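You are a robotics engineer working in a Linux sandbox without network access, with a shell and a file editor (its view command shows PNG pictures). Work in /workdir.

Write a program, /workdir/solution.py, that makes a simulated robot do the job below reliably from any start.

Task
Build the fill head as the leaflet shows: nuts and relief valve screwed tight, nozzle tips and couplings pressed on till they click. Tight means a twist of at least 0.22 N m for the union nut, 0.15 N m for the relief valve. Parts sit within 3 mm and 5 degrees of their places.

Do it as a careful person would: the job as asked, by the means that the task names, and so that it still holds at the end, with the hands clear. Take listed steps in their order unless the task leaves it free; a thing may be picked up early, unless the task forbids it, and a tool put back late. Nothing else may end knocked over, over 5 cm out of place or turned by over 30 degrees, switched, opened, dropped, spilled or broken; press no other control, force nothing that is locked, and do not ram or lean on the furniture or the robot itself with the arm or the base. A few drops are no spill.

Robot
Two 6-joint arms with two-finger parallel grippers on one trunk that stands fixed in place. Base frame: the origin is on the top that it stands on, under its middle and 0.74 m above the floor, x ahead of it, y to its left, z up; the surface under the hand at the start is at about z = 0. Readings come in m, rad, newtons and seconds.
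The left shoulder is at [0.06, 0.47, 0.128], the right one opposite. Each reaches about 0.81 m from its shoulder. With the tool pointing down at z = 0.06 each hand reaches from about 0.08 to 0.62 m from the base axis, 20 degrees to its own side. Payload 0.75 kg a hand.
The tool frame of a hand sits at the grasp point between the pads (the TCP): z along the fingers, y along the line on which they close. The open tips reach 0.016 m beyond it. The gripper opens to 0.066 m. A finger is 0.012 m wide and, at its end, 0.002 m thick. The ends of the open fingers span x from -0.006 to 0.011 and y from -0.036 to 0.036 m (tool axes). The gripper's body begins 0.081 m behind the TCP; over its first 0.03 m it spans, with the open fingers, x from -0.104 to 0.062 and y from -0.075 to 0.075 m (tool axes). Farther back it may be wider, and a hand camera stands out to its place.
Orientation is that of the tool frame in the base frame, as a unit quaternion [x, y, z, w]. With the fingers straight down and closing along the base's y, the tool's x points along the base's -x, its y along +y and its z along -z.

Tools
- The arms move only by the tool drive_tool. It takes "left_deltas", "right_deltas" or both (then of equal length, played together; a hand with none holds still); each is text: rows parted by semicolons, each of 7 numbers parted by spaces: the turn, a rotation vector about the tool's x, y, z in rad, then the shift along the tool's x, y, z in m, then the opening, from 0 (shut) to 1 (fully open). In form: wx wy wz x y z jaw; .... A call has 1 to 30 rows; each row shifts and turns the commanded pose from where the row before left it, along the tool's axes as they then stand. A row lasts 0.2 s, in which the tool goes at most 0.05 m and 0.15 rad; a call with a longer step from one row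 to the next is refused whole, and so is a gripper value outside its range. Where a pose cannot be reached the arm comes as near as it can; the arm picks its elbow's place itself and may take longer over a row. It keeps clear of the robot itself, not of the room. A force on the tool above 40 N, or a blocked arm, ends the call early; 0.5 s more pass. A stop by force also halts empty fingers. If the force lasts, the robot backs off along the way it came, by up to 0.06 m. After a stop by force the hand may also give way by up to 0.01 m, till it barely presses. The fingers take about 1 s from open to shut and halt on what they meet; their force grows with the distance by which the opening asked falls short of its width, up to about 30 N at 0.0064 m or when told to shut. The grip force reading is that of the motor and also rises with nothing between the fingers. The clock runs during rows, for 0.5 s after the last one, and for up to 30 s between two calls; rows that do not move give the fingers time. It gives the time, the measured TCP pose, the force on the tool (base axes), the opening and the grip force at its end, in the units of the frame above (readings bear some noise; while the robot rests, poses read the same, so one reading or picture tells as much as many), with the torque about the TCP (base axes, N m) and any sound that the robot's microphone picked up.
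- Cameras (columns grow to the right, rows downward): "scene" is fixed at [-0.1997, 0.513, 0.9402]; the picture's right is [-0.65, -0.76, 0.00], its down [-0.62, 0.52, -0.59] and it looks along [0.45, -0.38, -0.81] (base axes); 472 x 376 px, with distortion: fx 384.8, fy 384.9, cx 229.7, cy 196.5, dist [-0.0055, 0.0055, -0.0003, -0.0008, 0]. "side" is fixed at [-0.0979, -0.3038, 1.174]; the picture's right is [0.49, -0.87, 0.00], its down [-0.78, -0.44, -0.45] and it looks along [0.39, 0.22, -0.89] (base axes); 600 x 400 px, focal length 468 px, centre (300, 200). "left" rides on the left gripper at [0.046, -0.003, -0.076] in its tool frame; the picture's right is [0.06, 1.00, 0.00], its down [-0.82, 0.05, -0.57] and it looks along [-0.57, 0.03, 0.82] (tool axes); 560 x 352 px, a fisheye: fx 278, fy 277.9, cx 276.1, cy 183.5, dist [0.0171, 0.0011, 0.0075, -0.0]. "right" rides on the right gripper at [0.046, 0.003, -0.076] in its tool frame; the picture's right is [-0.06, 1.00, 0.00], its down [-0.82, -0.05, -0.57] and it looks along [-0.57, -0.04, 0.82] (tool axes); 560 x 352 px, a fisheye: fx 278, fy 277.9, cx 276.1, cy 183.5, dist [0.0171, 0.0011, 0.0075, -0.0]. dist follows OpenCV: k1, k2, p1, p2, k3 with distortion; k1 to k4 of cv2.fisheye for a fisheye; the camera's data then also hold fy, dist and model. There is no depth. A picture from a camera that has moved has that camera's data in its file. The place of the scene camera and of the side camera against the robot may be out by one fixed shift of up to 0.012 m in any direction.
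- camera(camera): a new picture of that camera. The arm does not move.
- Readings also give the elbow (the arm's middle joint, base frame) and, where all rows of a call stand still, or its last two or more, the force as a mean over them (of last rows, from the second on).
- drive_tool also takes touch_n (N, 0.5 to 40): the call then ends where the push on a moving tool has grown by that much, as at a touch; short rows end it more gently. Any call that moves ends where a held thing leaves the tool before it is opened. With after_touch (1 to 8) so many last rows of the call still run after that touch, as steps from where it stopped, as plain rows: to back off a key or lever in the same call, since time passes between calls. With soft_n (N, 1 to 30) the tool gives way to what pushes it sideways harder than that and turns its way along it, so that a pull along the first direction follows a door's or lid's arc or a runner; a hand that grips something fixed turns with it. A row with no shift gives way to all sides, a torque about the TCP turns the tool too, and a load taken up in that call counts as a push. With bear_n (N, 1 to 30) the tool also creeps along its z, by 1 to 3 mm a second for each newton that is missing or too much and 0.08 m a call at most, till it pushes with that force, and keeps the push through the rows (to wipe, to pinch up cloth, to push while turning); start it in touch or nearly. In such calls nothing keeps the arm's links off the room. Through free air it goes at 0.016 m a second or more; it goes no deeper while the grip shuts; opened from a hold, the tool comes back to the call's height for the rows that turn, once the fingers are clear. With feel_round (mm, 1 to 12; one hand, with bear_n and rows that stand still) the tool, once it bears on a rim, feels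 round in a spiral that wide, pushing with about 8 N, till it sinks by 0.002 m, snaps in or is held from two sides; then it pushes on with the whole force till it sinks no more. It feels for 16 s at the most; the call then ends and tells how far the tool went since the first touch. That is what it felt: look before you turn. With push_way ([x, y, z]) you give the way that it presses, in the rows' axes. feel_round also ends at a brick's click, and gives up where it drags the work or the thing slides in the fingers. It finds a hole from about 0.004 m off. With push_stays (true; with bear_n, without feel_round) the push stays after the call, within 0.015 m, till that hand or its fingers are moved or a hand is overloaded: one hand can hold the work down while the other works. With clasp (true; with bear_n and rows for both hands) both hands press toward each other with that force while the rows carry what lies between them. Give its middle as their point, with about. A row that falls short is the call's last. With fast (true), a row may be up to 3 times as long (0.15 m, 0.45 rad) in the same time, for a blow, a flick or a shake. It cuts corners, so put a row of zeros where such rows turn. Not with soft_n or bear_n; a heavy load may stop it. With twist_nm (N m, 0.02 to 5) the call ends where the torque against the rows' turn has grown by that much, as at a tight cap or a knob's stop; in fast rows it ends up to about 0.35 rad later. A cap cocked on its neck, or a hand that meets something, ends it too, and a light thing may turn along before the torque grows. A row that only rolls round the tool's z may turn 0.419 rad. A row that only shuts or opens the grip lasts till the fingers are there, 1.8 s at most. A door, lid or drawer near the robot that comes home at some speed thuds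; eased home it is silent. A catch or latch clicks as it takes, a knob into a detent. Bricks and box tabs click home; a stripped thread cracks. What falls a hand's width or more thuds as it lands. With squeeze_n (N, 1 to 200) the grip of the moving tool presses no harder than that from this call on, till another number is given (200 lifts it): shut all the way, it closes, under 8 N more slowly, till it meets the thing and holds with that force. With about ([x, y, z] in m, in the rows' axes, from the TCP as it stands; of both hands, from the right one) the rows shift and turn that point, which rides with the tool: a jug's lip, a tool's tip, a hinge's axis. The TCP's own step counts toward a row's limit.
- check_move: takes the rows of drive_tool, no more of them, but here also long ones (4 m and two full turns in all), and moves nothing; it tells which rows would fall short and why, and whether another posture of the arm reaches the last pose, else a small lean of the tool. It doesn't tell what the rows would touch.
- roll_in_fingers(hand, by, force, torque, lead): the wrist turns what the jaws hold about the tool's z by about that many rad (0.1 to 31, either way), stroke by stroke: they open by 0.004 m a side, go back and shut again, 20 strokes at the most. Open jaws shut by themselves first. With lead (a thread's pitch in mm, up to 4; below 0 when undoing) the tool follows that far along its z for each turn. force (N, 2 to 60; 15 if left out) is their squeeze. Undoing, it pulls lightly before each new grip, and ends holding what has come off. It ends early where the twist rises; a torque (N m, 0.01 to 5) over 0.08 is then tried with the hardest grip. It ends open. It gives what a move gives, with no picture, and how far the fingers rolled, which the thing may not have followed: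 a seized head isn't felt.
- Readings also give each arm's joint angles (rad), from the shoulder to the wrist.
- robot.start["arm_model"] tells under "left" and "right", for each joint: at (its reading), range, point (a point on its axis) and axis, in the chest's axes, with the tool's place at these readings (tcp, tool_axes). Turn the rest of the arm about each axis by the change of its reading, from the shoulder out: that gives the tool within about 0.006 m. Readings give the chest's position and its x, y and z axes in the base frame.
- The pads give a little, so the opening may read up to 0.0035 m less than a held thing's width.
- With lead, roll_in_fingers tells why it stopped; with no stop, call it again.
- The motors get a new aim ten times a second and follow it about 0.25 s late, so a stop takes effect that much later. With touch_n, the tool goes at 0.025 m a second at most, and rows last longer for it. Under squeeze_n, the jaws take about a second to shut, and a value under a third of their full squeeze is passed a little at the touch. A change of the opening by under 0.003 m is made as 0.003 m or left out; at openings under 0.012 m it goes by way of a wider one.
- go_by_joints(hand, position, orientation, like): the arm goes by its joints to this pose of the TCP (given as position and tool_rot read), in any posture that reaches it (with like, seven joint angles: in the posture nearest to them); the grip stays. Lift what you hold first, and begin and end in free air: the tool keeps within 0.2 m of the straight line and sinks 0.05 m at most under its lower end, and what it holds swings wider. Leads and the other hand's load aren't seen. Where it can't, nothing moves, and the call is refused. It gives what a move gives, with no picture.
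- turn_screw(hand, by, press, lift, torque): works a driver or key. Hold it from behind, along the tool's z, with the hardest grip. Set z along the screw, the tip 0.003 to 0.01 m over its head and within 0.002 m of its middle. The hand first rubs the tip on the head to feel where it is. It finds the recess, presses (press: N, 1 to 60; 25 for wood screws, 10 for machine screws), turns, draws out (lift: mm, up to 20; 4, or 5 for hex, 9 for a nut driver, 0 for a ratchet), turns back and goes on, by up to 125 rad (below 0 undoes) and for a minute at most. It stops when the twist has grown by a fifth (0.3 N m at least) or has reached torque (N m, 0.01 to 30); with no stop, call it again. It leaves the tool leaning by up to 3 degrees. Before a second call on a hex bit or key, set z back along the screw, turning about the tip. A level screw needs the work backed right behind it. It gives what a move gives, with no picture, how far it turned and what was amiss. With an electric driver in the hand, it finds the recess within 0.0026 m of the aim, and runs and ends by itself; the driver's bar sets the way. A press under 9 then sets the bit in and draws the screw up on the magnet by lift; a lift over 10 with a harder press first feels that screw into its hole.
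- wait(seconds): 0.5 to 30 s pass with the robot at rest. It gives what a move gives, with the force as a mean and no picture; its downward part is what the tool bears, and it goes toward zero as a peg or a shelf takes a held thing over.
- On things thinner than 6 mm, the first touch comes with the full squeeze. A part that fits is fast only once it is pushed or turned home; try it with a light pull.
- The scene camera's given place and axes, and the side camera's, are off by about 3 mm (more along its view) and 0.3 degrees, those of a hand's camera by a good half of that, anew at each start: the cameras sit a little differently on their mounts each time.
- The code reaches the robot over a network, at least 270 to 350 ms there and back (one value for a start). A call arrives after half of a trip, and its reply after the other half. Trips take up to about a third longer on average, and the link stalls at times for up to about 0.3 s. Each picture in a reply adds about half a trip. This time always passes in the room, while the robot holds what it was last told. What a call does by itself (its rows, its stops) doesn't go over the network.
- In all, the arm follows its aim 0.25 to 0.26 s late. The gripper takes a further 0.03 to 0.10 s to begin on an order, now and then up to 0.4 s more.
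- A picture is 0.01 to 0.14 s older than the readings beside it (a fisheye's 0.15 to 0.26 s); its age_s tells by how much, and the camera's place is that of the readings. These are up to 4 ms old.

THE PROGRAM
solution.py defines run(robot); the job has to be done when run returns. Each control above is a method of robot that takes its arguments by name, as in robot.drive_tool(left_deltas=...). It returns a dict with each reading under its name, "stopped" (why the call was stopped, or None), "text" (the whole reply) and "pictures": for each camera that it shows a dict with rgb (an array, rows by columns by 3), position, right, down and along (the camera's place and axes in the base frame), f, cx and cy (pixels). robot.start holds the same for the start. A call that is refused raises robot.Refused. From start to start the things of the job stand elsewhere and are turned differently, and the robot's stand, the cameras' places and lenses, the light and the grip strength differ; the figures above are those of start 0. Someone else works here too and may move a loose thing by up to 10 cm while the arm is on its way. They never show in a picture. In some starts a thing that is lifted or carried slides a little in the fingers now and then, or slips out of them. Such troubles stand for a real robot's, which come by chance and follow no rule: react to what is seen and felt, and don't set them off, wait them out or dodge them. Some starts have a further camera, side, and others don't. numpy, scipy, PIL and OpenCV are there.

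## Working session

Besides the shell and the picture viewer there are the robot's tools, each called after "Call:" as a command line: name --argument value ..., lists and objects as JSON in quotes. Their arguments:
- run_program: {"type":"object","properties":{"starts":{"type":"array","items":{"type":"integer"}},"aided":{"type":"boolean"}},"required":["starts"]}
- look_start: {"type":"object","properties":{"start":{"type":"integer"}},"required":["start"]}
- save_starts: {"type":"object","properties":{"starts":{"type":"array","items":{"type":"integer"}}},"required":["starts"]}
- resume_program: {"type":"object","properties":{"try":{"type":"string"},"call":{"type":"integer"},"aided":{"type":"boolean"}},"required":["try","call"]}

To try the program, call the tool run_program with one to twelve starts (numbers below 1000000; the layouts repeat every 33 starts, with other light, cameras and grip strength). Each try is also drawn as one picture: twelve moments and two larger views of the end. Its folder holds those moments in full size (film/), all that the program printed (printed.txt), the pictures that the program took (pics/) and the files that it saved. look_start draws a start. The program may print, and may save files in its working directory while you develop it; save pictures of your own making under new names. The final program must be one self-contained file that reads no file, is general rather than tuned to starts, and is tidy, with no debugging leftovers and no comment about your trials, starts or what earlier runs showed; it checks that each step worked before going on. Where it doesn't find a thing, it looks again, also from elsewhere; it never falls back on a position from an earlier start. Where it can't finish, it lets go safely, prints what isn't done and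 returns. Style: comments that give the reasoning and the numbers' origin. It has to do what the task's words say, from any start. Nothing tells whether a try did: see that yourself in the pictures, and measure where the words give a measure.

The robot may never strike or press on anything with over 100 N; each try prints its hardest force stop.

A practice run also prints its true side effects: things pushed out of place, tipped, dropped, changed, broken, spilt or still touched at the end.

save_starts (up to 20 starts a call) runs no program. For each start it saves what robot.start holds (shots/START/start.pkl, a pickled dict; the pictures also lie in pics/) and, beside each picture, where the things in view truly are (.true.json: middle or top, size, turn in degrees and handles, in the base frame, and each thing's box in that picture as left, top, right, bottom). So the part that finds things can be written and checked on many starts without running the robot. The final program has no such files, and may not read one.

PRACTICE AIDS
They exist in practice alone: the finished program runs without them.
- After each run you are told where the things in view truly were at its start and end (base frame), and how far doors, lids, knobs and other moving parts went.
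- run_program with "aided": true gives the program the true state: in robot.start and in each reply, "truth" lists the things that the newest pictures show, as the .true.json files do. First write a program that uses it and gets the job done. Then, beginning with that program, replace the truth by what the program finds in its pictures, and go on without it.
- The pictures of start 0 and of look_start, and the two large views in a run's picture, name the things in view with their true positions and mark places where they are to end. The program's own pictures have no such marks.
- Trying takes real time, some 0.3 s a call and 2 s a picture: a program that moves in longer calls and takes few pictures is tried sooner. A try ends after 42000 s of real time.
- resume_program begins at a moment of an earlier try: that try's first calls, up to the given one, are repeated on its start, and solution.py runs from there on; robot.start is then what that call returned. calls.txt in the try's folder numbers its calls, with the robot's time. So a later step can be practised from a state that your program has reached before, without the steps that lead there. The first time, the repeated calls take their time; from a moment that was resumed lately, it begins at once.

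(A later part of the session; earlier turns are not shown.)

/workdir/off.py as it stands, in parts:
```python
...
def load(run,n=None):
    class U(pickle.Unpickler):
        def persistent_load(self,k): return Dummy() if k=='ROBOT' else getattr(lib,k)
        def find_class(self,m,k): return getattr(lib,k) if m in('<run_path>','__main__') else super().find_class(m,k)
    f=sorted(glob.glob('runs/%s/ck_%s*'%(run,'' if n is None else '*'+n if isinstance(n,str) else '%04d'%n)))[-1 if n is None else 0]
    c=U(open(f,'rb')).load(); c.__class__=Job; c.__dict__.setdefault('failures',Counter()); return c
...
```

```bash
cd /workdir && cat src/60_hands.py src/65_fitting.py src/70_job.py; cat x_dev.py build.sh ev.sh tt.sh off.py
```

```text
# --------------------------------------------------------------------------
# Taking parts up and setting them down.
# --------------------------------------------------------------------------

FULL_SQUEEZE = 200
# A free hand stays up to 5 mm above its aim. Aimed this far below, it bears with about 12 N.
BEARING = 7.5 * MM


class Hands(Planner):
    def line(self, arm, start, end):
        """The joints along a straight move of the tool; None if some of it is out of reach."""
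        move = to_twist(invert(start) @ end)
        count = 1 + int(norm(move[3:]) / (20 * MM) + norm(move[:3]) / 0.2)
        path = [arm.joints_for(start @ from_twist(move * (k + 1) / count)) for k in range(count)]
        return None if any(q is None for q in path) else path

    def glide(self, arm, end, step=12 * MM, **options):
        path = self.line(arm, arm.tool(arm.aim), end)
        if path is None:
            raise Trouble("out of the " + arm.side + " arm's reach")
        return arm.follow(path, step=step, **options)

    def go_to(self, arm, tool):
        q = arm.joints_for(tool)
        if q is None:
            raise Trouble("out of the " + arm.side + " arm's reach")
        self.park(self.other(arm))
        self.travel(arm, q)
        arm.above = tool

    def open_to(self, arm, opening):
        """Have the fingers open this wide before the next move, and whenever they have to back out."""
        arm.opening, arm.jaw = opening, opening / FULL_OPENING

    def back_out(self, arm):
        """Go straight up to the height from which the hand came down."""
        if not arm.held and arm.width < arm.opening - 2 * MM:
            arm.set_jaw(arm.opening)
        if arm.above is not None:
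            above, arm.above, tool = arm.above, None, arm.tool()
            straight = shifted(tool, max(above[2, 3] - tool[2, 3], 0) * Z)
            self.glide(arm, straight if self.line(arm, tool, straight) else above)

    def sight_held(self, arm, view, doubt=0.1):
        """Fit the held part in the picture; the pads leave it free to slide and swing between them.

        doubt is 1 for a new grip. A small part's distance and lean show only weakly, so a slip
        is believed only if it explains clearly more of the picture.
        """
        kind, camera = arm.held.shape, invert(view.mount)
        fingers = [Body(hull, frame()) for hull in hand_hulls(round(arm.width / MM) + 2)[:2]]
        carry = carry_over(invert(arm.grip) @ frame(at=PAD))
        spreads = doubt ** 2 * spread(0.012, 0.02, 0.012, 1.2 * MM, 0.4 * MM, 1.2 * MM), spread(0.01, 0.15, 0.01, 4 * MM, 0.3 * MM, 4 * MM)
        firm, slid = (Fit(view, camera @ arm.grip, carry @ each @ carry.T,
                          unhidden(kind.edges, arm.grip, fingers, 0.3 * MM), view.lit) for each in spreads)
        if slid.quality > firm.quality + 0.15 and slid.share > 0.55:
            arm.grip = view.mount @ slid.pose
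        elif doubt == 1 and firm.share > 0.5:
            arm.grip = view.mount @ firm.pose

    def take(self, part, hold, rise):
        arm, kind, expected = hold.arm, part.shape, part.pose
        self.open_to(arm, hold.opening)
        self.go_to(arm, shifted(hold.tool, rise * Z))
        self.sight_loose(arm, part, 2.5 * MM)
        # The hand follows the part's shift and, if it lies on its side, its turn.
        waists = [apply(pose, kind.waist * Z) for pose in (expected, part.pose)]
        turn = (heading(part.pose[:3, 2]) - heading(expected[:3, 2])) * (abs(expected[2, 2]) < 0.9)
        tool = frame(rot_z(turn), np.r_[waists[1][:2], waists[0][2]]) @ frame(at=-waists[0]) @ hold.tool
        self.glide(arm, shifted(tool, 4 * MM * Z))
        arm.home_in(shifted(tool, 4 * MM * Z), within=0.8 * MM)
        self.glide(arm, tool, free=False)
        arm.set_jaw(0, squeeze_n=FULL_SQUEEZE)
        # The pads give by up to 3.5 mm. A part that is pinched askew may swing round to any width.
        if not (3 * MM if hold.style.share else hold.width - 4.5 * MM) < arm.width < hold.width + 1.5 * MM:
            part.state = "lost"
            raise Trouble("the fingers didn't close on the " + kind.name)
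        arm.held, arm.style, part.state = part, hold.style, "held"
        arm.grip = invert(arm.tool()) @ tool @ hold.grip
        arm.grip[1, 3] = hold.grip[1, 3]
        self.glide(arm, shifted(tool, rise * Z))
        self.sight_held(arm, arm.look(), 1)

    def over(self, hold, height):
        """The tool's pose that has the held part at this height over where the hold was to put it."""
        grip = hold.arm.grip
        swing = Rotation.align_vectors([grip[:3, 2]], [hold.grip[:3, 2]])[0].as_matrix()
        return shifted(hold.tool @ hold.grip, height * Z) @ invert(frame(swing @ hold.grip[:3, :3], grip[:3, 3]))

    def height(self, hold, q=None):
        """How far the held part's foot is over where the hold was to put it."""
        return (hold.arm.tool(q) @ hold.arm.grip - hold.tool @ hold.grip)[2, 3]

    def hover(self, hold, height, aside=0):
        """Bring the held part's foot right over its place, by the manifold in the hand's pictures."""
        arm = hold.arm
        self.glide(arm, shifted(self.over(hold, height), aside))
        for _ in range(3):
            self.sight_held(arm, self.sight_manifold(arm))
            tool = shifted(self.over(hold, height), aside)
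            miss = norm(arm.miss(tool, arm.grip[:3, 3])[:2])
            arm.home_in(tool, arm.grip[:3, 3])
            if miss < 1.5 * MM:
                break

    def sink(self, hold, height, aside=0):
        """Go down step by step, till the part's foot is at this height (True) or bears on something."""
        arm, top = hold.arm, self.height(hold)
        while (now := self.height(hold)) > height + 1 * MM:
            # Rims come near the start and the end of the way; between them it is quicker.
            stride = np.clip(min(top - now - 20 * MM, now - height - 20 * MM), 0, 25 * MM)
            aim = max(now - BEARING - stride, height - 0.5 * BEARING)
            if not self.glide(arm, shifted(self.over(hold, aim), aside), step=7 * MM, free=False):
                return False
            if now - self.height(hold) < 0.7 * MM:
                break
        return self.height(hold) < height + 3 * MM

    def gauge(self, arm, seat):
        """How high a part stands over its seat, by a picture from close by."""
        part, view = seat.part, self.sight_manifold(arm)
        pose = self.seat_pose(seat, self.seat_height(seat))
        near = [b for b in self.bodies([part, *self.plate]) if b.distance(part.middle()[None])[0] < 0.12]
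        fit = Fit(view, invert(view.pose) @ pose, spread(0.02, 0.02, 0.01, 0.7 * MM, 0.7 * MM, 3 * MM),
                  unhidden(part.shape.edges, pose, near))
        if fit.share < 0.4:
            raise Trouble("the " + seat.name + " isn't seen on its seat")
        part.pose = view.pose @ fit.pose
        return self.seat_height(seat)

    def seat_height(self, seat):
        return (seat.part.pose - self.seat_pose(seat))[2, 3]

    def let_go(self, hold, state):
        arm, part = hold.arm, hold.arm.held
        part.pose, part.state, arm.held = arm.tool() @ arm.grip, state, None
        arm.opening = hold.opening
        arm.set_jaw(hold.opening)
        return part

    def lay_down(self, hold, station):
        arm = hold.arm
        self.go_to(arm, self.over(hold, station.rise))
        self.sight_held(arm, self.sight_manifold(arm))
        self.glide(arm, self.over(hold, 4 * MM))
        self.sink(hold, -1 * MM)
        part = self.let_go(hold, "loose")
        self.back_out(arm)
        part.pose = station.pose
        self.sight_loose(arm, part, 4 * MM)

    def insert(self, hold, station):
        """Bring the held part down on its seat, as far as it goes without force."""
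        arm, seat = hold.arm, station.seat
        floor = (self.seat_pose(seat) - station.pose)[2, 3]
        self.go_to(arm, self.over(hold, station.rise))
        seat.begun = True
        for attempt in range(7):
            aside = rot_z(attempt * 2.2) @ X * 1.3 * MM * (attempt > 1)
            self.hover(hold, floor + seat.entry + 5 * MM, aside)
            if self.sink(hold, max(floor + seat.rest, 0), aside):
                return
        raise Trouble("the " + seat.name + " doesn't go on")

    def put_down(self, hold, station):
        """Leave the held part at a stop."""
        if not station.seat:
            return self.lay_down(hold, station)
        self.insert(hold, station)
        self.let_go(hold, "loose").pose = station.pose
        self.back_out(hold.arm)
# --------------------------------------------------------------------------
# Screwing and pressing.
# --------------------------------------------------------------------------

# Spins about a seat: a stroke goes from first to last, and at entry the hand comes and goes.
Swing = namedtuple("Swing", "arm grip first last entry opening")


class Fitter(Hands):
    def turned(self, seat, grip, spin, height):
        """The tool's pose with this grip on a seat's part, at this spin and this height over the seat."""
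        return self.seat_pose(seat, height) @ frame(rot_z(spin)) @ invert(grip)

    def swing(self, seat):
        """The longest clockwise stroke that a hand can make round a seat.

        The palm would meet a tube's top, so a nut is gripped aslant, and the next tubes end the stroke.
        """
        kind, space, swings = seat.kind, Space(self.bodies([seat.part])), []
        opening, spins = kind.girth + 8 * MM, np.radians(np.arange(0, 720, 3))
        for arm, lean in product(self.arms, [0] if kind is VALVE else np.radians([-52, -45, -37, -30, 45, 52])):
            # Straight over a part and on the tool's own axis, the roll joint alone turns it.
            grip = shifted(grip_for(kind, Style(lean))[0], -PAD * X * (lean == 0))

            def clear(spin, height):
                q = arm.joints_for(self.turned(seat, grip, spin, height), False)
                return q is not None and space.gap(arm, q, opening) > 3.5 * MM

            free = np.tile([clear(spin, 0) and clear(spin, seat.rest) for spin in spins[:len(spins) // 2]], 2)
            labels, count = label(free)
            for run in (spins[labels == k + 1] for k in range(count)):
                inside_out = sorted(run, key=lambda spin: abs(spin - run.mean()))
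                entry = next((spin for spin in inside_out
                              if all(clear(spin, h) for h in np.linspace(0, seat.entry + 10 * MM, 5))), None)
                if entry is not None:
                    swings.append(Swing(arm, grip, run[-1], run[0], entry, opening))
        if not swings:
            raise Trouble("no hand can turn the " + seat.name)
        return max(swings, key=lambda swing: swing.first - swing.last)

    def stroke(self, seat, swing, end, height, shut, row=0.13, **options):
        """Swing the hand round the seat to this spin, gripping or open, by this angle a row. Gives the angle."""
        arm, middle = swing.arm, (swing.first + swing.last) / 2

        def spin():
            return middle + wrap(heading((arm.tool(arm.aim) @ swing.grip)[:3, 0]) - middle)

        start = spin()
        path = [arm.joints_for(self.turned(seat, swing.grip, each, height))
                for each in np.linspace(start, end, 2 + int(abs(end - start) / row))[1:]]
        arm.jaw = 0 if shut else swing.opening / FULL_OPENING
        arm.follow([q for q in path if q is not None], free=not shut, squeeze_n=FULL_SQUEEZE, **options)
        return start - spin()

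    def screw(self, seat):
        """Turn the part stroke by stroke until it is down on its seat and resists with its twist and more."""
        swing = self.swing(seat)
        arm, height = swing.arm, seat.rest
        self.open_to(arm, swing.opening)
        self.go_to(arm, self.turned(seat, swing.grip, swing.entry, seat.entry + 10 * MM))
        for level in (height + 15 * MM, height):
            self.sight_manifold(arm)
            self.glide(arm, self.turned(seat, swing.grip, swing.entry, level))
        turned, seen_at, stops = 0, -np.inf, 0
        try:
            # Both threads take three turns and a bit; five leave room for slipping.
            while stops < 2:
                self.stroke(seat, swing, swing.first, height, False)
                if turned - seen_at > 2 or stops:
                    height, seen_at = np.clip(self.gauge(arm, seat), 0, seat.rest), turned
                if turned > 5 * 2 * np.pi:
                    raise Trouble("the " + seat.name + " doesn't get tight")
                # After a stop at speed the hand swings back and may loosen the part, so the last stroke creeps.
                turned += self.stroke(seat, swing, swing.last, height - 1 * MM, True, 0.025 if stops else 0.13,
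                                      twist_nm=seat.twist + 0.12)
                stops = stops + 1 if "torque" in (arm.reply["stopped"] or "") else 0
        finally:
            self.stroke(seat, swing, swing.entry, height, False)
        self.gauge(arm, seat)
        self.back_out(arm)

    def push(self, arm, home, point):
        """Press down with a point of the tool, harder and harder, till the part clicks home (True).

        home is the tool's pose with the part seated. The joints are sent ahead by what they will
        give, so the push stays straight; it ends at the robot's own stop of 40 N.
        """
        for force in range(6, 43, 3):
            height = -arm.miss(home, point)[2]
            q = arm.joints_for(shifted(home, (height - 1 * MM) * Z))
            if arm.clicked or q is None or height < -3 * MM:
                break
            give = arm.yielding(q, point)
            arm.aim, arm.direction = q, np.where(abs(give) > 3e-5, np.sign(give), arm.direction)
            if not arm.follow([q], free=False, load=force * give):
                break
        self.glide(arm, shifted(home, -arm.miss(home, point)[2] * Z), free=False)
        return arm.clicked

    def best_hold(self, seat, cost):
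        station = self.seat_station(seat, Space(self.bodies([seat.part])))
        holds = [hold for how in product(self.arms, STYLES) if (hold := station.hold(*how))]
        if not holds:
            raise Trouble("no hand can get at the " + seat.name)
        return min(holds, key=cost), station

    def press(self, seat):
        """Press a part home with the fingertips on its shoulder, where they can't slide off it."""
        hold, _ = self.best_hold(seat, lambda hold: hold.cost + 10 * abs(hold.style.lean))
        arm, tips = hold.arm, PAD + 6 * MM * Z
        home = shifted(hold.tool, self.seat_pose(seat, seat.kind.shoulder)[:3, 3] - apply(hold.tool, tips))
        self.open_to(arm, 12 * MM)
        self.go_to(arm, shifted(home, 40 * MM * Z))
        near = shifted(home, (seat.rest + seat.kind.length - seat.kind.shoulder + 3 * MM) * Z)
        for _ in range(2):
            self.sight_manifold(arm)
            self.glide(arm, near)
        arm.home_in(near, tips)
< truncated lines 291-320 >
...er):
    ATTEMPTS = 8

    def get_ready(self):
        for arm in self.arms:
            arm.synchronise()
        self.park(self.arms[1])
        for arm in self.arms:
            self.calibrate(arm)
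            self.park(arm)
        self.survey()

    def bring(self, seat):
        """Bring a part to the seat, planning anew wherever it has been set down on the way."""
        for _ in range(6):
            part, (_, start, take, goal, give) = self.next_leg(seat)
            try:
                self.take(part, take, start.rise)
                if goal.seat is seat:
                    return self.fit(give, goal)
                self.put_down(give, goal)
            except Trouble:
                self.failures[part.shape, take.arm, take.style] += 1
                raise
        raise Trouble("the " + seat.kind.name + " gets no nearer to its seat")

    def fit(self, hold, station):
        arm, seat = hold.arm, station.seat
        arm.clicked = False
        self.insert(hold, station)
        seat.done = seat.pressed and self.push(arm, self.over(hold, 0), arm.grip[:3, 3])
        seat.part = self.let_go(hold, "fitted")
        if seat.pressed:
            seat.part.pose = self.seat_pose(seat, seat.rest * (not seat.done))
        else:
            self.gauge(arm, seat)
        self.back_out(arm)

    def step(self, seat):
        if not seat.part:
            self.bring(seat)
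        if seat.twist:
            self.screw(seat)
        elif seat.pressed and not seat.done:
            self.press(seat)
        # Heights are gauged to about 0.5 mm, and the task allows 3 mm.
        if self.seat_height(seat) > 2 * MM:
            raise Trouble("the " + seat.name + " is stuck above its seat")
        seat.part.pose, seat.done = self.seat_pose(seat), True

    def clear_hands(self):
        """Get both hands out of the work and empty, setting down what they hold."""
        for arm in self.arms:
            self.back_out(arm)
            if arm.held:
                style = arm.style if arm.style.share else Style(np.arctan2(arm.grip[0, 2], -arm.grip[2, 2]))
                stops = self.stops(arm.held, Space(self.bodies([arm.held])), [*arm.held.shape.rests, 0])
                stop = next((stop for stop in stops if stop.hold(arm, style)), None)
                if not stop:
                    raise Trouble("no place to set the " + arm.held.shape.name + " down")
                self.put_down(stop.hold(arm, style), stop)

    def recover(self, seat):
        """Find out how things stand after a step has gone wrong."""
        self.clear_hands()
        self.parts = [part for part in self.parts if part.state != "lost"]
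        if not (seat.begun and (seat.part or seat.kind in self.missing()) and self.inspect(seat)):
            seat.begun = False
            self.survey()

    def assemble(self):
        for seat in self.seats:
            for attempt in range(self.ATTEMPTS):
                try:
                    if attempt:
                        self.recover(seat)
                    self.step(seat)
                    break
                except Trouble as trouble:
                    print(f"{seat.name}: {trouble}")
            else:
                return

    def finish(self):
        for _ in range(3):
            try:
                self.clear_hands()
                for arm in self.arms:
                    self.park(arm)
                return
            except Trouble as trouble:
                print(trouble)


def run(robot):
    job = Job(robot)
    try:
        job.get_ready()
        job.assemble()
    except (Trouble, robot.Refused) as trouble:
        print(trouble)
    job.finish()
    left = [seat.name for seat in job.seats if not seat.done]
    print("Not done: " + ", ".join(left) if left else "The fill head is complete.")
import pickle, time, os, glob, traceback
np.set_printoptions(linewidth=200, suppress=True, precision=1)
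LOG, MOVES, TR = [], [], open('trace.txt', 'w', buffering=1)
def tr(*a): print(*a, file=TR)
def keep(view, arm, tag, **more):
    LOG.append(dict(tag=tag, side=arm.side, file=os.path.abspath('views/%04d.png' % len(LOG)), pose=view.pose, mount=view.mount,
                    width=arm.width, focal=view.focal, centre=view.centre, bend=view.bend, q=arm.q, n=arm.robot.n, tint=getattr(arm, 'table_tint', None),
                    kind=arm.held and arm.held.shape.name, grip=getattr(arm, 'grip', None), fits=[], **more))
    os.makedirs('views', exist_ok=True); cv2.imwrite(LOG[-1]['file'], view.rgb.astype(np.uint8))
    view.entry = LOG[-1]; view.index = len(LOG) - 1
class Proxy:
    def __init__(self, robot, n=0): self.r, self.n, self.start, self.Refused = robot, n, robot.start, robot.Refused
    def __getattr__(self, name):
        f = getattr(self.r, name)
        def call(**k):
            self.n += 1
            return f(**k)
        return call
def checkpoint(cell, tag):
    cell.ck = 1
    names = {id(v): k for k, v in globals().items() if isinstance(v, (type, Turned, Box, Hull)) or type(v).__name__ == 'Kind'}
    class P(pickle.Pickler):
        def persistent_id(self, o): return 'ROBOT' if isinstance(o, Proxy) else names.get(id(o))
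    with open('ck_%04d_%s.pkl' % (cell.robot.n, tag.replace(' ', '_')), 'wb') as f: P(f).dump(cell)
    tr('=== checkpoint', cell.robot.n, tag)
def restore(robot, run, n):
    robot.n = n
    class U(pickle.Unpickler):
        def persistent_load(self, k): return robot if k == 'ROBOT' else globals()[k]
    c = U(open(glob.glob('/workdir/runs/%s/ck_%04d_*' % (run, n))[0], 'rb')).load()
    c.__class__ = globals().get('Job', Fitter)
    if not hasattr(c, 'seats'): c.seats = leaflet_steps()
    for s, new in zip(c.seats, leaflet_steps()): s.__dict__.update({k: v for k, v in new.__dict__.items() if k not in ('part', 'done', 'begun') or k not in s.__dict__})
    for a in c.arms:
        a.jaw_sent = a.jaw
        for k, v in dict(above=None, opening=FULL_OPENING, clicked=False, grip=None, style=Style(0)).items(): a.__dict__.setdefault(k, v)
    c.failures = Counter()
    for k, v in dict(failures=Counter(), rng=np.random.default_rng(0)).items(): c.__dict__.setdefault(k, v)
    for p in c.parts: p.state = p.state.replace('racked', 'loose')
    for s in c.seats: s.done = s.done or bool(s.part and 'ck' not in c.__dict__)
    return c
def dump(cell):
    pickle.dump(dict(log=LOG, manifold=cell.manifold, moves=MOVES), open('log.pkl', 'wb'))
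def extra(r):
    return ' '.join(l for l in r['text'].split('\n') if not l.startswith(('t:', 'left_', 'right_', 'chest', 'left joints', 'right joints')))[:700]
_send = Arm.send
def _logged_send(self, commands, **k):
    q0, c0 = self.q, self.command; ok = None
    try: ok = _send(self, commands, **k)
    finally: _log_move(self, q0, c0, ok)
    return ok
def _log_move(self, q0, c0, ok):
    t = self.tool()[:3, 3]
    MOVES.append(dict(side=self.side, q0=q0, c0=c0, q=self.q, c=self.command, aim=self.aim, d=self.direction, n=self.robot.n, w=self.width, ok=ok))
    tr('  %d %.0fs %s' % (self.robot.n, self.reply['t'], self.side[0]), np.round(t * 1e3).astype(int), 'off', (t - self.tool(self.aim)[:3, 3]) * 1e3, 'w%.1f g%.0f F' % (self.width * 1e3, self.reply[self.side + '_grip_force']), np.round(self.reply.get(self.side + '_mean force', self.reply[self.side + '_force'])).astype(int), 'Mz %.2f' % self.reply[self.side + '_moment'][2], extra(self.reply))
Arm.send = _logged_send
_look = Arm.look
def _logged_look(self):
    v = _look(self); keep(v, self, ''); return v
Arm.look = _logged_look
_fit = Fit.__init__
def _logged_fit(self, view, *a, **k):
    _fit(self, view, *a, **k)
    import sys; who = sys._getframe(1).f_code.co_qualname.replace('.<locals>.<genexpr>', '').split('.')[-1]
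    if hasattr(view, 'entry'):
        view.entry['fits'].append((who, getattr(self, 'samples', None), self.guess, self.pose))
        if Fit.quiet is not None: return Fit.quiet.append(self)
        d = view.pose[:3, :3] @ (self.pose - self.guess)[:3]
        tr('    v%d %s n%d sh%.2f q%.2f' % (view.index, who, self.matched, self.share, self.quality), 'd', d[:, 3] * 1e3, 'ax', np.degrees(d[:, 2]))
Fit.__init__ = _logged_fit
_held = Hands.sight_held
def _logged_held(self, arm, view, *a):
    g = arm.grip.copy(); Fit.quiet = []; _held(self, arm, view, *a); f = Fit.quiet; Fit.quiet = None
    pad = apply(invert(g), PAD)
    tr('    v%d held n%d q%.2f/%.2f' % (view.index, f[0].matched, f[0].quality, f[1].quality), *(['pad', (apply(arm.grip, pad) - PAD) * 1e3, 'lean %.1f' % np.degrees(to_twist(arm.grip @ invert(g))[1])] if (g != arm.grip).any() else []), 'SLID' * int(f[1].quality > f[0].quality + 0.15))
Hands.sight_held = _logged_held; Fit.quiet = None

_gauge = Hands.gauge
def _logged_gauge(self, arm, seat, *a):
    h = _gauge(self, arm, seat, *a); p = seat.part.pose
    tr('GAUGE', seat.name, (p - self.seat_pose(seat))[:3, 3] * 1e3, 'ax', np.degrees(p[:2, 2])); return h
Hands.gauge = _logged_gauge

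def lean_of(h): return '%d' % round(np.degrees(h.style.lean)) + ('/%d/%.1f' % (np.degrees(h.style.skew), h.style.share) if h.style.share else '')
def wrap_method(cls, name, before=None, after=None):
    f = getattr(cls, name)
    def g(self, *a, **k):
        if before: before(self, *a, **k)
        r = f(self, *a, **k)
        if after: after(self, r, *a, **k)
        return r
    setattr(cls, name, g)
def stamp(c): return '%d %.0fs cpu %.0f' % (c.robot.n, max(a.reply['t'] for a in c.arms), time.process_time())
def show_stock(c, r, views):
    tr('STOCK', stamp(c), 'views %d..%d' % (views[0].index, views[-1].index), 'missing', [k.name for k in c.missing()], 'rack', len(c.rack), 'leaflet', len(c.leaflet))
    for p in c.parts:
        if p.state != 'fitted': tr('   part', p.shape.name, np.round(p.middle() * 1e3), 'tilt %.0f shade %.2f' % (np.degrees(np.arccos(p.pose[2, 2].clip(-1, 1))), p.shade))
def show_way(c, way, part, seat):
    tr('WAY', seat.name, np.round(part.middle() * 1e3), 'NONE' if not way else ' > '.join('%s%s(%.1f+%.1f)' % (l.take.arm.side[0], lean_of(l.take), l.take.cost, l.give.cost) for l in way))
def show_swing(c, s, seat): tr('SWING', s.arm.side, 'lean %.0f' % np.degrees(np.arctan2(s.grip[0, 2], -s.grip[2, 2])), np.degrees([s.first, s.last, s.entry]))
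def step_done(c, r, seat):
    tr('DONE', seat.name, stamp(c)); checkpoint(c, seat.name); dump(c)
wrap_method(Job, 'take_stock', after=show_stock)
wrap_method(Job, 'way', after=show_way)
wrap_method(Job, 'clearing', after=lambda c, r, p: tr('WAY clearing', r[1] and (r[0].shape.name, r[1].take.arm.side, lean_of(r[1].take), '%.1f' % r[1].take.cost, np.round(r[1].goal.pose[:2, 3] * 1e3))))
wrap_method(Job, 'swing', after=show_swing)
wrap_method(Job, 'step', after=step_done)
wrap_method(Job, 'get_ready', after=lambda c, r: (checkpoint(c, 'survey'), dump(c)))
wrap_method(Job, 'recover', before=lambda c, seat: checkpoint(c, 'trouble'))
wrap_method(Job, 'push', after=lambda c, r, *a: tr('PUSH clicked', r))
wrap_method(Job, 'inspect', after=lambda c, r, *a: tr('INSPECT', r))
JOBS = []
wrap_method(Job, '__init__', after=lambda c, r, robot: JOBS.append(c))
_trouble = Trouble.__init__
def _logged_trouble(self, text):
    import sys; f = sys._getframe(1); names = []
    while f and len(names) < 9:
        if f.f_code.co_name not in ('g', '_logged_send', '_logged_gauge'): names.append(f.f_code.co_name)
        f = f.f_back
    _trouble(self, text); tr('TROUBLE', text, '<', ' '.join(names[:5]))
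Trouble.__init__ = _logged_trouble
_run = run
def run(robot):
    try: _run(Proxy(robot))
    finally: dump(JOBS[0])
def resumed(robot, run, n, seats=None, recover=False):
    job = restore(Proxy(robot), run, n); everything = job.seats
    try:
        todo = [job.seats[i] for i in seats] if seats else [s for s in job.seats if not s.done]
        for seat in todo:
            for attempt in range(4):
                try:
                    if attempt or recover: job.recover(seat); recover = False
                    job.step(seat); break
                except Trouble as e: print(seat.name, e)
            else: break
        job.finish()
    finally: dump(job)
#!/bin/bash
# usage: build.sh [experiment.py]  -> solution.py (src + experiment) and lib.py (src only)
cd /workdir
python - "$@" <<'PY'
import glob,sys
t="\n\n".join(open(f).read().strip("\n")+"\n" for f in sorted(glob.glob("src/*.py")))
open("lib.py","w").write(t)
for f in sys.argv[1:]: t+="\n\n"+open(f).read()
open("solution.py","w").write(t)
PY
python -m py_compile solution.py
#!/bin/bash
# ev.sh RUN [pattern]: events only
grep -E "^(${2:-TROUBLE|DONE|STOCK|WAY|SWING|PUSH|INSPECT|GAUGE})" /workdir/runs/$1/trace.txt | sed -E 's/ +/ /g; s/\[ /[/g' | cut -c1-${W:-150}
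#!/bin/bash
# tt.sh RUN [from-call] [to-call]: compact trace
awk -v a=${2:-0} -v b=${3:-99999} '/^  [0-9]/{n=$1} n>=a && n<=b' /workdir/runs/$1/trace.txt | sed -E 's/ +/ /g; s/\[ /[/g; s/ Mz [-0-9.]+//; s/sight_manifold/M/' | cut -c1-${W:-150}
# offline: restore a checkpoint without a robot
from dv import *
import lib,glob
class Dummy: n=0
def load(run,n=None):
    class U(pickle.Unpickler):
        def persistent_load(self,k): return Dummy() if k=='ROBOT' else getattr(lib,k)
        def find_class(self,m,k): return getattr(lib,k) if m in('<run_path>','__main__') else super().find_class(m,k)
    f=sorted(glob.glob('runs/%s/ck_%s*'%(run,'' if n is None else '*'+n if isinstance(n,str) else '%04d'%n)))[-1 if n is None else 0]
    c=U(open(f,'rb')).load(); c.__class__=Job; c.__dict__.setdefault('failures',Counter()); return c
def views(run): return pickle.load(open('runs/%s/log.pkl'%run,'rb'))['log']
def lean_of(h): return '%d' % round(np.degrees(h.style.lean)) + ('/%d/%.1f' % (np.degrees(h.style.skew), h.style.share) if h.style.share else '')
def sh(c,st):
    t=time.time(); o=[]
    for arm in c.arms:
        o.append(arm.side[0]+': '+' '.join('%s(%.1f,az%d)'%(lean_of(h),h.cost,np.degrees(heading(h.tool[:3,2]+1e-3*-h.tool[:3,0]))) for l in sorted(STYLES) if (h:=st.hold(arm,l))))
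    print('   ',*o,'%.1fs'%(time.time()-t))
def ws(way): return 'NONE' if not way else ' > '.join('%s%s(%.1f+%.1f)%s'%(l.take.arm.side[0],lean_of(l.take),l.take.cost,l.give.cost,'' if l is way[-1] else '@'+(l.goal.seat.name[-1] if l.goal.seat else '%.2f,%.2f'%tuple(l.goal.pose[:2,3]))) for l in way)
def dry(c,show=lambda w:True):
    for seat in c.seats:
        if seat.done: continue
        t=time.time(); cand=c.candidates(seat); note=''
        if not cand: print('  ',seat.name,'no candidate'); continue
        for k in range(3):
            p,w=next(((p,w) for p in cand if (w:=c.way(p,seat))),(cand[0],None))
            if w: break
            try: b,leg=c.next_leg(seat)
            except Trouble: break
            note+=' CLEAR %s %s %s;'%(b.shape.name,np.round(b.middle()*1e3),ws([leg])); b.pose=leg.goal.pose
        if not w or note or show(w): print('  ',seat.name,note,np.round(p.middle()*1e3),ws(w),'%.1fs'%(time.time()-t))
        p.pose,p.state,seat.part=c.seat_pose(seat),'fitted',p
```

```bash
cd /workdir && tail -n 36 src/65_fitting.py; head -8 src/70_job.py; cat dv.py pl.py sv.py; du -sh runs; df -h . | tail -1
```

```text
        """Press a part home with the fingertips on its shoulder, where they can't slide off it."""
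        hold, _ = self.best_hold(seat, lambda hold: hold.cost + 10 * abs(hold.style.lean))
        arm, tips = hold.arm, PAD + 6 * MM * Z
        home = shifted(hold.tool, self.seat_pose(seat, seat.kind.shoulder)[:3, 3] - apply(hold.tool, tips))
        self.open_to(arm, 12 * MM)
        self.go_to(arm, shifted(home, 40 * MM * Z))
        near = shifted(home, (seat.rest + seat.kind.length - seat.kind.shoulder + 3 * MM) * Z)
        for _ in range(2):
            self.sight_manifold(arm)
            self.glide(arm, near)
        arm.home_in(near, tips)
        self.glide(arm, shifted(home, seat.rest * Z), step=7 * MM, free=False)
        arm.clicked = False
        clicked = self.push(arm, home, tips)
        self.back_out(arm)
        if clicked:
            seat.part.pose = self.seat_pose(seat)
        elif not self.inspect(seat):
            raise Trouble("the " + seat.name + " has come off")

    def inspect(self, seat):
        """Whether a look from close by shows a part on this seat."""
        hold, station = self.best_hold(seat, lambda hold: hold.cost)
        seat.part = seat.part or Part(seat.kind, self.seat_pose(seat, seat.rest), "fitted")
        self.open_to(hold.arm, hold.opening)
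        self.go_to(hold.arm, shifted(hold.tool, (station.rise + 15 * MM) * Z))
        self.sight_manifold(hold.arm)
        self.glide(hold.arm, shifted(hold.tool, 10 * MM * Z))
        try:
            self.gauge(hold.arm, seat)
        except Trouble:
            seat.part.state, seat.part = "lost", None
        self.back_out(hold.arm)
        if seat.part and seat.part not in self.parts:
            self.parts.append(seat.part)
        return seat.part is not None
# --------------------------------------------------------------------------
# The job.
# --------------------------------------------------------------------------

class Job(Fitter):
    ATTEMPTS = 8

    def get_ready(self):
from lib import *
import pickle,util,time,sys
np.set_printoptions(linewidth=200,suppress=True,precision=2)
def pic(e): return cv2.imdecode(e['png'],1) if 'png' in e else cv2.imread(e['file'])
def mkview(e):
    rgb=pic(e)
    v=View(dict(rgb=rgb,f=e['focal'][0],fy=e['focal'][1],cx=e['centre'][0],cy=e['centre'][1],dist=e['bend'][:-1][::-1]),e['pose'],e['mount'],e['width'],e.get('tint'))
    v.e=e; return v
def dots(im,uv,c,r=0,k=1):
    for p in uv:
        p=(int(round((p[0]+.5)*k-.5)),int(round((p[1]+.5)*k-.5))); cv2.circle(im,p,r,c,-1)
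    return im
def rect(v,o,ex,ey,xr,yr,k=6,ticks=True):
    """picture resampled on the plane o+x*ex+y*ey (mm ranges), k px/mm, y up"""
    x,y=np.meshgrid(np.arange(xr[0],xr[1],1/k),np.arange(yr[1],yr[0],-1/k))
    uv=v.pixels(o+(x[...,None]*ex+y[...,None]*ey)*1e-3).astype(np.float32)
    im=np.clip(cv2.remap(v.rgb,uv,None,cv2.INTER_CUBIC),0,255).astype(np.uint8)
    if ticks:
        for a in range(-200,200,5):
            for b in range(-200,200,5):
                u,w=int((a-xr[0])*k),int((yr[1]-b)*k)
                if 0<=u<im.shape[1]-1 and 0<=w<im.shape[0]-1: im[w:w+2,u:u+2]=(255,0,255) if a%10 or b%10 else (255,255,0) if a and b else (255,0,0)
    return im
# pl.py RUN a b [ck] : plan of views a..b with blobs
from off import *
def planpic(c,V,k=1.0,known=None):
    P=Plan(V,c.bodies(c.leaflet+c.rack+[p for p in c.parts if p.state!='fitted']) if known is None else known); im=np.clip(P.rgb,0,255).astype(np.uint8)
    im=cv2.resize(im,None,fx=k,fy=k,interpolation=cv2.INTER_CUBIC)
    for b in P.blobs(0.006):
        cs,_=cv2.findContours(cv2.resize(np.uint8(b),None,fx=k,fy=k,interpolation=cv2.INTER_NEAREST),cv2.RETR_EXTERNAL,cv2.CHAIN_APPROX_NONE); cv2.drawContours(im,cs,-1,(255,0,255) if P.apart(b) else (255,255,0),1)
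    return P,np.ascontiguousarray(im[::-1,::-1])
if __name__=='__main__':
    ims=[]
    for arg in sys.argv[1:]:
        run,a,b=arg.split(':'); c=load(run); c.parts=[]; V=[mkview(e) for e in views(run)[int(a):int(b)+1]]
        P,im=planpic(c,V,1.2); ims.append(im)
        print([(np.round(r[0][:2,3]*1e3).tolist(),round(r[1]*1e3),round(r[2]*1e3)) for b in P.blobs(0.055) if (r:=P.rectangle(b))[1]>0.1])
    util.save('m',util.grid(ims,2))
# usage: sv.py run "indices" "(x0,x1,y0,y1,k)" [who] -> v/m.png of the logged views
from dv import *
L=pickle.load(open('runs/'+sys.argv[1]+'/log.pkl','rb'))['log']; idx=eval(sys.argv[2]) if len(sys.argv)>2 else range(len(L))
x0,x1,y0,y1,k=eval(sys.argv[3]) if len(sys.argv)>3 else (80,480,0,260,1); ims=[]; who=sys.argv[4] if len(sys.argv)>4 else ''
for i in idx:
    e=L[i]; im=cv2.resize(pic(e),None,fx=k,fy=k,interpolation=cv2.INTER_CUBIC)
    for w,S,*_ in e.get('fits',[]):
        if S is not None and who in w: dots(im,S[S[:,2]>0,:2],(0,255,0),0+(k>1.6),k); dots(im,S[S[:,2]==0,:2],(255,0,0),0+(k>1.6),k)
    im=np.ascontiguousarray(im[int(y0*k):int(y1*k),int(x0*k):int(x1*k)]); cv2.putText(im,'%d %s'%(i,e['tag']),(3,14),0,.5,(255,255,0),1); ims.append(im)
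util.save('m',util.grid(ims,min(len(ims),max(1,1650//ims[0].shape[1]))))
1.2G	runs
/dev/vda        252G  2.8G   79G   4% /
```

View /workdir/start0/pics/000_side.png

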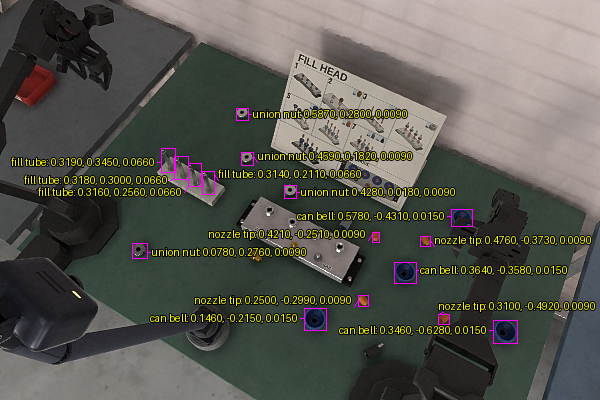

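```bash
cd /workdir && ./ev.sh 038_start2 "DONE|TROUBLE" | tail -8; ./tt.sh 038_start2 1045 1100
```

```text
DONE can bell 2 758 1769s
DONE can bell 1 800 1840s
DONE nozzle tip 4 871 2005s
DONE nozzle tip 3 922 2113s
DONE nozzle tip 2 961 2191s
DONE nozzle tip 1 1001 2279s
DONE grey coupling on GAS 1115 2490s
DONE black coupling on BEER 1200 2638s
 1045 2391s r [120 -116 22] off [-0.3 -0.1 -0.2] w23.8 g31 F [0 0 7] 
 1046 2393s r [120 -116 60] off [-0.5 0.4 -1.6] w23.8 g31 F [0 -1 -6] 
 v216 held n106 q0.62/0.62 pad [0.7 0.4 0.9] lean 0.3 
 1048 2398s r [275 -147 101] off [1.1 1.1 0.3] w23.8 g31 F [1 1 4] 
 1049 2399s r [274 -148 91] off [0.2 -0.3 0.9] w23.8 g31 F [0 1 4] 
 v217 M n42 sh0.98 q0.82 d [0.2 0.3 -0.7] ax [-0. 0.1 -0. ]
 v217 held n96 q0.53/0.53 
 1051 2402s r [274 -149 90] off [-0.6 -0.8 -0. ] w23.8 g31 F [1 2 5] 
 1052 2403s r [275 -147 90] off [1.2 0.8 -0.1] w23.8 g31 F [1 2 4] 
 1053 2405s r [275 -149 89] off [0.5 -1.3 -1.3] w23.8 g31 F [1 2 3] 
 1054 2407s r [272 -149 92] off [-1.8 -0.5 1.6] w23.8 g31 F [0 3 4] 
 1055 2408s r [274 -148 86] off [-0. -0.1 1.6] w23.8 g31 F [0 0 10] 
 1056 2409s r [275 -149 84] off [1. -0.8 5.9] w23.8 g31 F [-1 -4 19] 
 1057 2411s r [276 -150 83] off [2. -1.5 6.3] w23.6 g31 F [-1 -4 19] 
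 1058 2412s r [276 -150 81] off [1.8 -1.7 5.1] w23.5 g31 F [-1 -4 17] 
 1059 2413s r [276 -150 79] off [1.7 -1.8 5.9] w23.4 g31 F [-2 -5 22] 
 1060 2414s r [276 -150 79] off [1.7 -1.8 7.1] w23.4 g31 F [-2 -5 25] 
 1061 2416s r [275 -149 89] off [1. -1. -1.] w23.4 g31 F [1 2 -3] 
 v218 M n41 sh0.98 q0.82 d [0.1 0.7 0.6] ax [-0.1 -0. -0. ]
 v218 held n19 q0.16/0.40 SLID
 1063 2418s r [274 -148 88] off [-0.5 0.3 -2.4] w23.4 g31 F [1 1 4] 
 1064 2420s r [274 -147 90] off [-0.3 1.3 -0.1] w23.4 g31 F [0 1 3] 
 1065 2421s r [275 -148 91] off [0.6 -0.3 1.2] w23.4 g31 F [1 1 3] 
 1066 2423s r [275 -150 90] off [1.1 -1.5 -0.1] w23.4 g31 F [1 1 4] 
 v219 M n43 sh0.98 q0.87 d [0.1 -0.2 -0. ] ax [-0.1 0.1 -0. ]
 v219 held n15 q0.15/0.40 SLID
 1068 2425s r [274 -148 90] off [-0.2 -0.1 0.2] w23.4 g31 F [0 1 3] 
 v220 M n44 sh1.00 q0.89 d [-0.1 -0.1 0. ] ax [-0. 0.1 -0. ]
 v220 held n19 q0.13/0.39 SLID
 1070 2428s r [274 -148 89] off [-0.5 0. -1.2] w23.4 g31 F [0 2 4] 
 1071 2429s r [275 -149 91] off [0.7 -0.5 0.5] w23.4 g31 F [0 1 2] 
 1072 2431s r [274 -148 93] off [-0.6 0.6 2.3] w23.4 g31 F [0 1 4] 
 1073 2432s r [274 -147 92] off [0. 0.7 1.8] w23.4 g32 F [0 1 3] 
 1074 2434s r [274 -148 86] off [-0.1 0.2 1.4] w23.4 g31 F [1 2 12] 
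 1075 2435s r [276 -147 85] off [1.7 1.2 7. ] w23.4 g31 F [-1 0 21] 
 1076 2437s r [274 -148 89] off [0.3 0.9 -1.7] w23.4 g32 F [-1 0 -6] 
 v221 M n40 sh1.00 q0.89 d [0. 0.3 0.3] ax [-0. -0. -0.]
 v221 held n19 q0.14/0.39 SLID
 1078 2439s r [272 -149 90] off [-2.2 0.3 -0.2] w23.4 g31 F [2 1 3] 
 1079 2440s r [273 -150 89] off [-1.2 -0.2 -1.5] w23.4 g31 F [0 2 4] 
 1080 2442s r [275 -149 90] off [0.8 0.1 0.2] w23.4 g31 F [1 1 3] 
 1081 2444s r [274 -148 90] off [0.5 1. -0.4] w23.4 g31 F [1 2 4] 
 v222 M n42 sh1.00 q0.90 d [0.2 -0.3 -0. ] ax [-0. 0.1 -0. ]
 v222 held n13 q0.15/0.38 SLID
 1083 2446s r [274 -150 91] off [0.3 -0.3 0.7] w23.4 g31 F [-1 2 3] 
 v223 M n45 sh1.00 q0.91 d [-0. 0.1 -0.2] ax [-0. 0. -0.]
 v223 held n16 q0.14/0.38 SLID
 1085 2448s r [274 -149 89] off [-0.2 0.3 -0.9] w23.4 g31 F [0 2 4] 
 1086 2450s r [276 -150 83] off [2. -0.7 1.4] w23.4 g31 F [1 -1 6] 
 1087 2451s r [276 -150 80] off [2.5 -1.1 4.3] w23.4 g30 F [2 2 10] 
 1088 2452s r [276 -151 79] off [2.2 -1.2 6.5] w23.4 g31 F [1 -1 16] 
 1089 2453s r [276 -151 79] off [2.2 -1.2 6.9] w23.4 g31 F [-2 -2 17] 
 1090 2455s r [276 -149 90] off [1. -0.9 -0.6] w23.4 g31 F [0 0 -5] 
 v224 M n46 sh1.00 q0.88 d [-0.2 0.4 0.1] ax [-0. -0. -0.]
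 v224 held n19 q0.15/0.35 SLID
 1092 2458s r [276 -148 90] off [0.2 0.1 0.2] w23.4 g31 F [-1 -1 2] 
 v225 M n49 sh1.00 q0.89 d [0. -0.3 -0.1] ax [0. 0. -0.]
 v225 held n16 q0.15/0.38 SLID
 1094 2460s r [275 -148 91] off [-1. -0.2 0.4] w23.4 g31 F [1 2 4] 
 1095 2462s r [275 -147 91] off [-0.2 0.7 0.9] w23.4 g31 F [1 1 4] 
 1096 2463s r [275 -148 90] off [-0.1 0. -0.3] w23.4 g31 F [1 2 3] 
 v226 M n44 sh0.98 q0.87 d [0. -0.1 0. ] ax [-0. 0. -0.]
 v226 held n21 q0.16/0.38 SLID
 1098 2466s r [274 -147 91] off [-1. 1. 0.3] w23.4 g31 F [0 2 3] 
 1099 2467s r [275 -148 91] off [-0.4 -0. 0.6] w23.4 g31 F [0 2 4] 
 1100 2469s r [277 -149 84] off [1.4 -1. 0.2] w23.4 g31 F [1 2 4] 
```

```bash
cd /workdir && python sv.py 038_start2 "[217,218,222,226]" "(160,400,60,300,1.7)" held; ./tt.sh 038_start2 1100 1116; grep -c . runs/038_start*/trace.txt; ./ev.sh 038_start2 WAY | tail -4
```

```text
 1100 2469s r [277 -149 84] off [1.4 -1. 0.2] w23.4 g31 F [1 2 4] 
 1101 2470s r [276 -150 80] off [0.9 -2.5 3.5] w23.4 g31 F [-2 -3 16] 
 1102 2471s r [276 -150 79] off [1. -2.7 6.5] w23.4 g31 F [-3 -5 23] 
 1103 2473s r [276 -150 78] off [1. -2.7 6.4] w23.4 g31 F [-3 -5 23] 
 1104 2474s r [276 -150 78] off [2.2 -2.3 1. ] w23.4 g31 F [-1 -3 14] 
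 1105 2475s r [276 -151 78] off [2.2 -2.4 1. ] w23.4 g31 F [2 3 22] 
 1106 2476s r [277 -151 78] off [2.3 -2.4 1. ] w23.4 g31 F [3 3 26] 
 1107 2478s r [276 -151 78] off [2.2 -2.5 0.9] w23.4 g31 F [3 2 24] 
 1108 2479s r [277 -151 78] off [2.3 -2.5 0.8] w23.4 g31 F [5 4 30] 
 1109 2480s r [276 -151 78] off [2.2 -2.6 0.9] w23.3 g31 F [4 1 28] 
 1110 2481s r [277 -151 77] off [2.3 -2.7 0.3] w23.3 g31 F [4 4 29] 
 1111 2482s r [275 -151 70] off [1.2 -2.8 -6.1] w23.3 g31 F [6 8 24] 
 1112 2484s r [275 -151 65] off [0.7 -2.7 -3.9] w23.4 g31 F [7 7 28] heard: snap
 1113 2485s r [275 -151 65] off [0.5 -2.6 -0.4] w23.3 g31 F [-3 -4 9] 
PUSH clicked True
 1114 2488s r [275 -151 65] off [0.6 -2.6 -0.4] w34.3 g0 F [0 0 0] 
 1115 2490s r [276 -152 100] off [1.5 -1.3 -0.6] w34.3 g0 F [-1 0 -5] 
DONE grey coupling on GAS 1115 2490s
=== checkpoint 1115 grey coupling on GAS
WAY black coupling on BEER [578. -342. 11.] r37(4.0+1.8) > r0(0.5+2.3)
 1116 2502s r [576 -340 61] off [-0.2 -3.9 0.5] w34.3 g0 F [3 -1 3] 
 v227 M n16 sh1.00 q0.99 d [-0.3 -0.1 0.4] ax [0. 0. -0.]
 v227 sight_loose n59 sh0.77 q0.60 d [0.5 -2.1 2.8] ax [0. 0.1 -0.9]
runs/038_start1/trace.txt:1480
runs/038_start2/trace.txt:1610
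runs/038_start3/trace.txt:1336
runs/038_start4/trace.txt:1486
WAY grey coupling on GAS [159. 2. 13.] r37(4.2+1.8) > r0(0.5+2.3)
WAY grey coupling on GAS [119. -120. 25.] r0(0.3+2.3)
WAY black coupling on BEER [578. -342. 11.] r37(4.0+1.8) > r0(0.5+2.3)
WAY black coupling on BEER [120. -118. 25.] r0(0.3+2.3)
```

View /workdir/v/m.png

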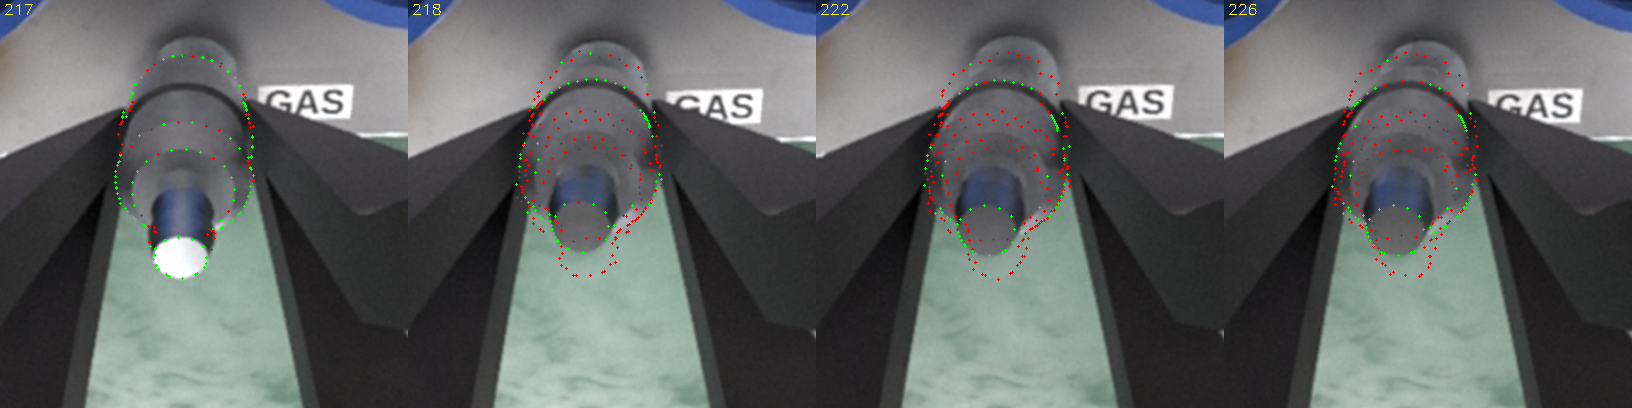

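```bash
cd /workdir && grep -h -B1 -i "torque" runs/038_start1/trace.txt | sed -E 's/ +/ /g; s/\[ /[/g' | grep -i torque | cut -c1-260 | head -12; python - <<'E'
import pickle,numpy as np
for s in (1,2,3,4):
    M=pickle.load(open(f'runs/038_start{s}/log.pkl','rb'))['moves']
    print(s,[ (m['n'],round(float(np.abs(m['q']-m['q0'])[[0,3,5]].max()),2)) for m in M if m['ok'] is False])
E
```

```text
 171 436s r [283 -81 79] off [0. 0. 0.] w24.8 g33 F [0 2 1] Mz -0.26 stopped in row 18 (right hand): the torque grew by the amount asked; the commanded pose is now the measured one
 174 445s r [284 -81 77] off [0. 0. 0.] w24.5 g33 F [0 0 2] Mz -0.07 stopped in row 8 (right hand): the torque grew by the amount asked; the commanded pose is now the measured one
 337 811s r [334 -189 70] off [0. 0. 0.] w33.2 g32 F [-4 -1 -5] Mz -0.35 stopped in row 14 (right hand): the torque grew by the amount asked; the commanded pose is now the measured one
 340 817s r [336 -186 71] off [0. 0. 0.] w32.5 g33 F [-6 -6 -4] Mz -0.43 stopped in row 4 (right hand): the torque grew by the amount asked; the commanded pose is now the measured one
 438 1064s r [337 -116 71] off [0. 0. 0.] w32.5 g33 F [-11 -7 -5] Mz -0.43 stopped in row 5 (right hand): the torque grew by the amount asked; the commanded pose is now the measured one
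 441 1072s r [337 -117 71] off [0. 0. 0.] w32.5 g33 F [-4 -2 -2] Mz -0.18 stopped in row 15 (right hand): the torque grew by the amount asked; the commanded pose is now the measured one
 579 1392s r [338 -47 71] off [0. 0. 0.] w32.5 g32 F [-12 -10 -6] Mz -0.50 stopped in row 4 (right hand): the torque grew by the amount asked; the commanded pose is now the measured one
 582 1400s r [337 -47 72] off [0. 0. 0.] w32.5 g33 F [-5 -3 -1] Mz -0.26 stopped in row 15 (right hand): the torque grew by the amount asked; the commanded pose is now the measured one
 647 1598s l [333 27 70] off [0. 0. 0.] w32.5 g33 F [2 2 7] Mz -0.46 stopped in row 26 (left hand): the torque grew by the amount asked; the commanded pose is now the measured one
 650 1609s l [328 24 71] off [0. 0. 0.] w32.5 g33 F [-1 9 -6] Mz -0.56 stopped in row 16 (left hand): the torque grew by the amount asked; the commanded pose is now the measured one
1 [(171, 2.08), (174, 0.14), (337, 0.78), (340, 0.01), (438, 0.18), (441, 0.16), (579, 0.13), (582, 0.13), (647, 2.96), (650, 0.17)]
2 [(150, 2.0), (153, 0.15), (359, 0.74), (362, 0.01), (457, 0.36), (460, 0.06), (593, 0.14), (596, 0.06), (662, 2.72), (665, 0.06)]
3 []
4 [(172, 2.21), (175, 0.05), (416, 0.97), (419, 0.21), (607, 0.38), (610, 0.09), (695, 0.22), (698, 0.01), (840, 2.48), (843, 0.02)]
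```

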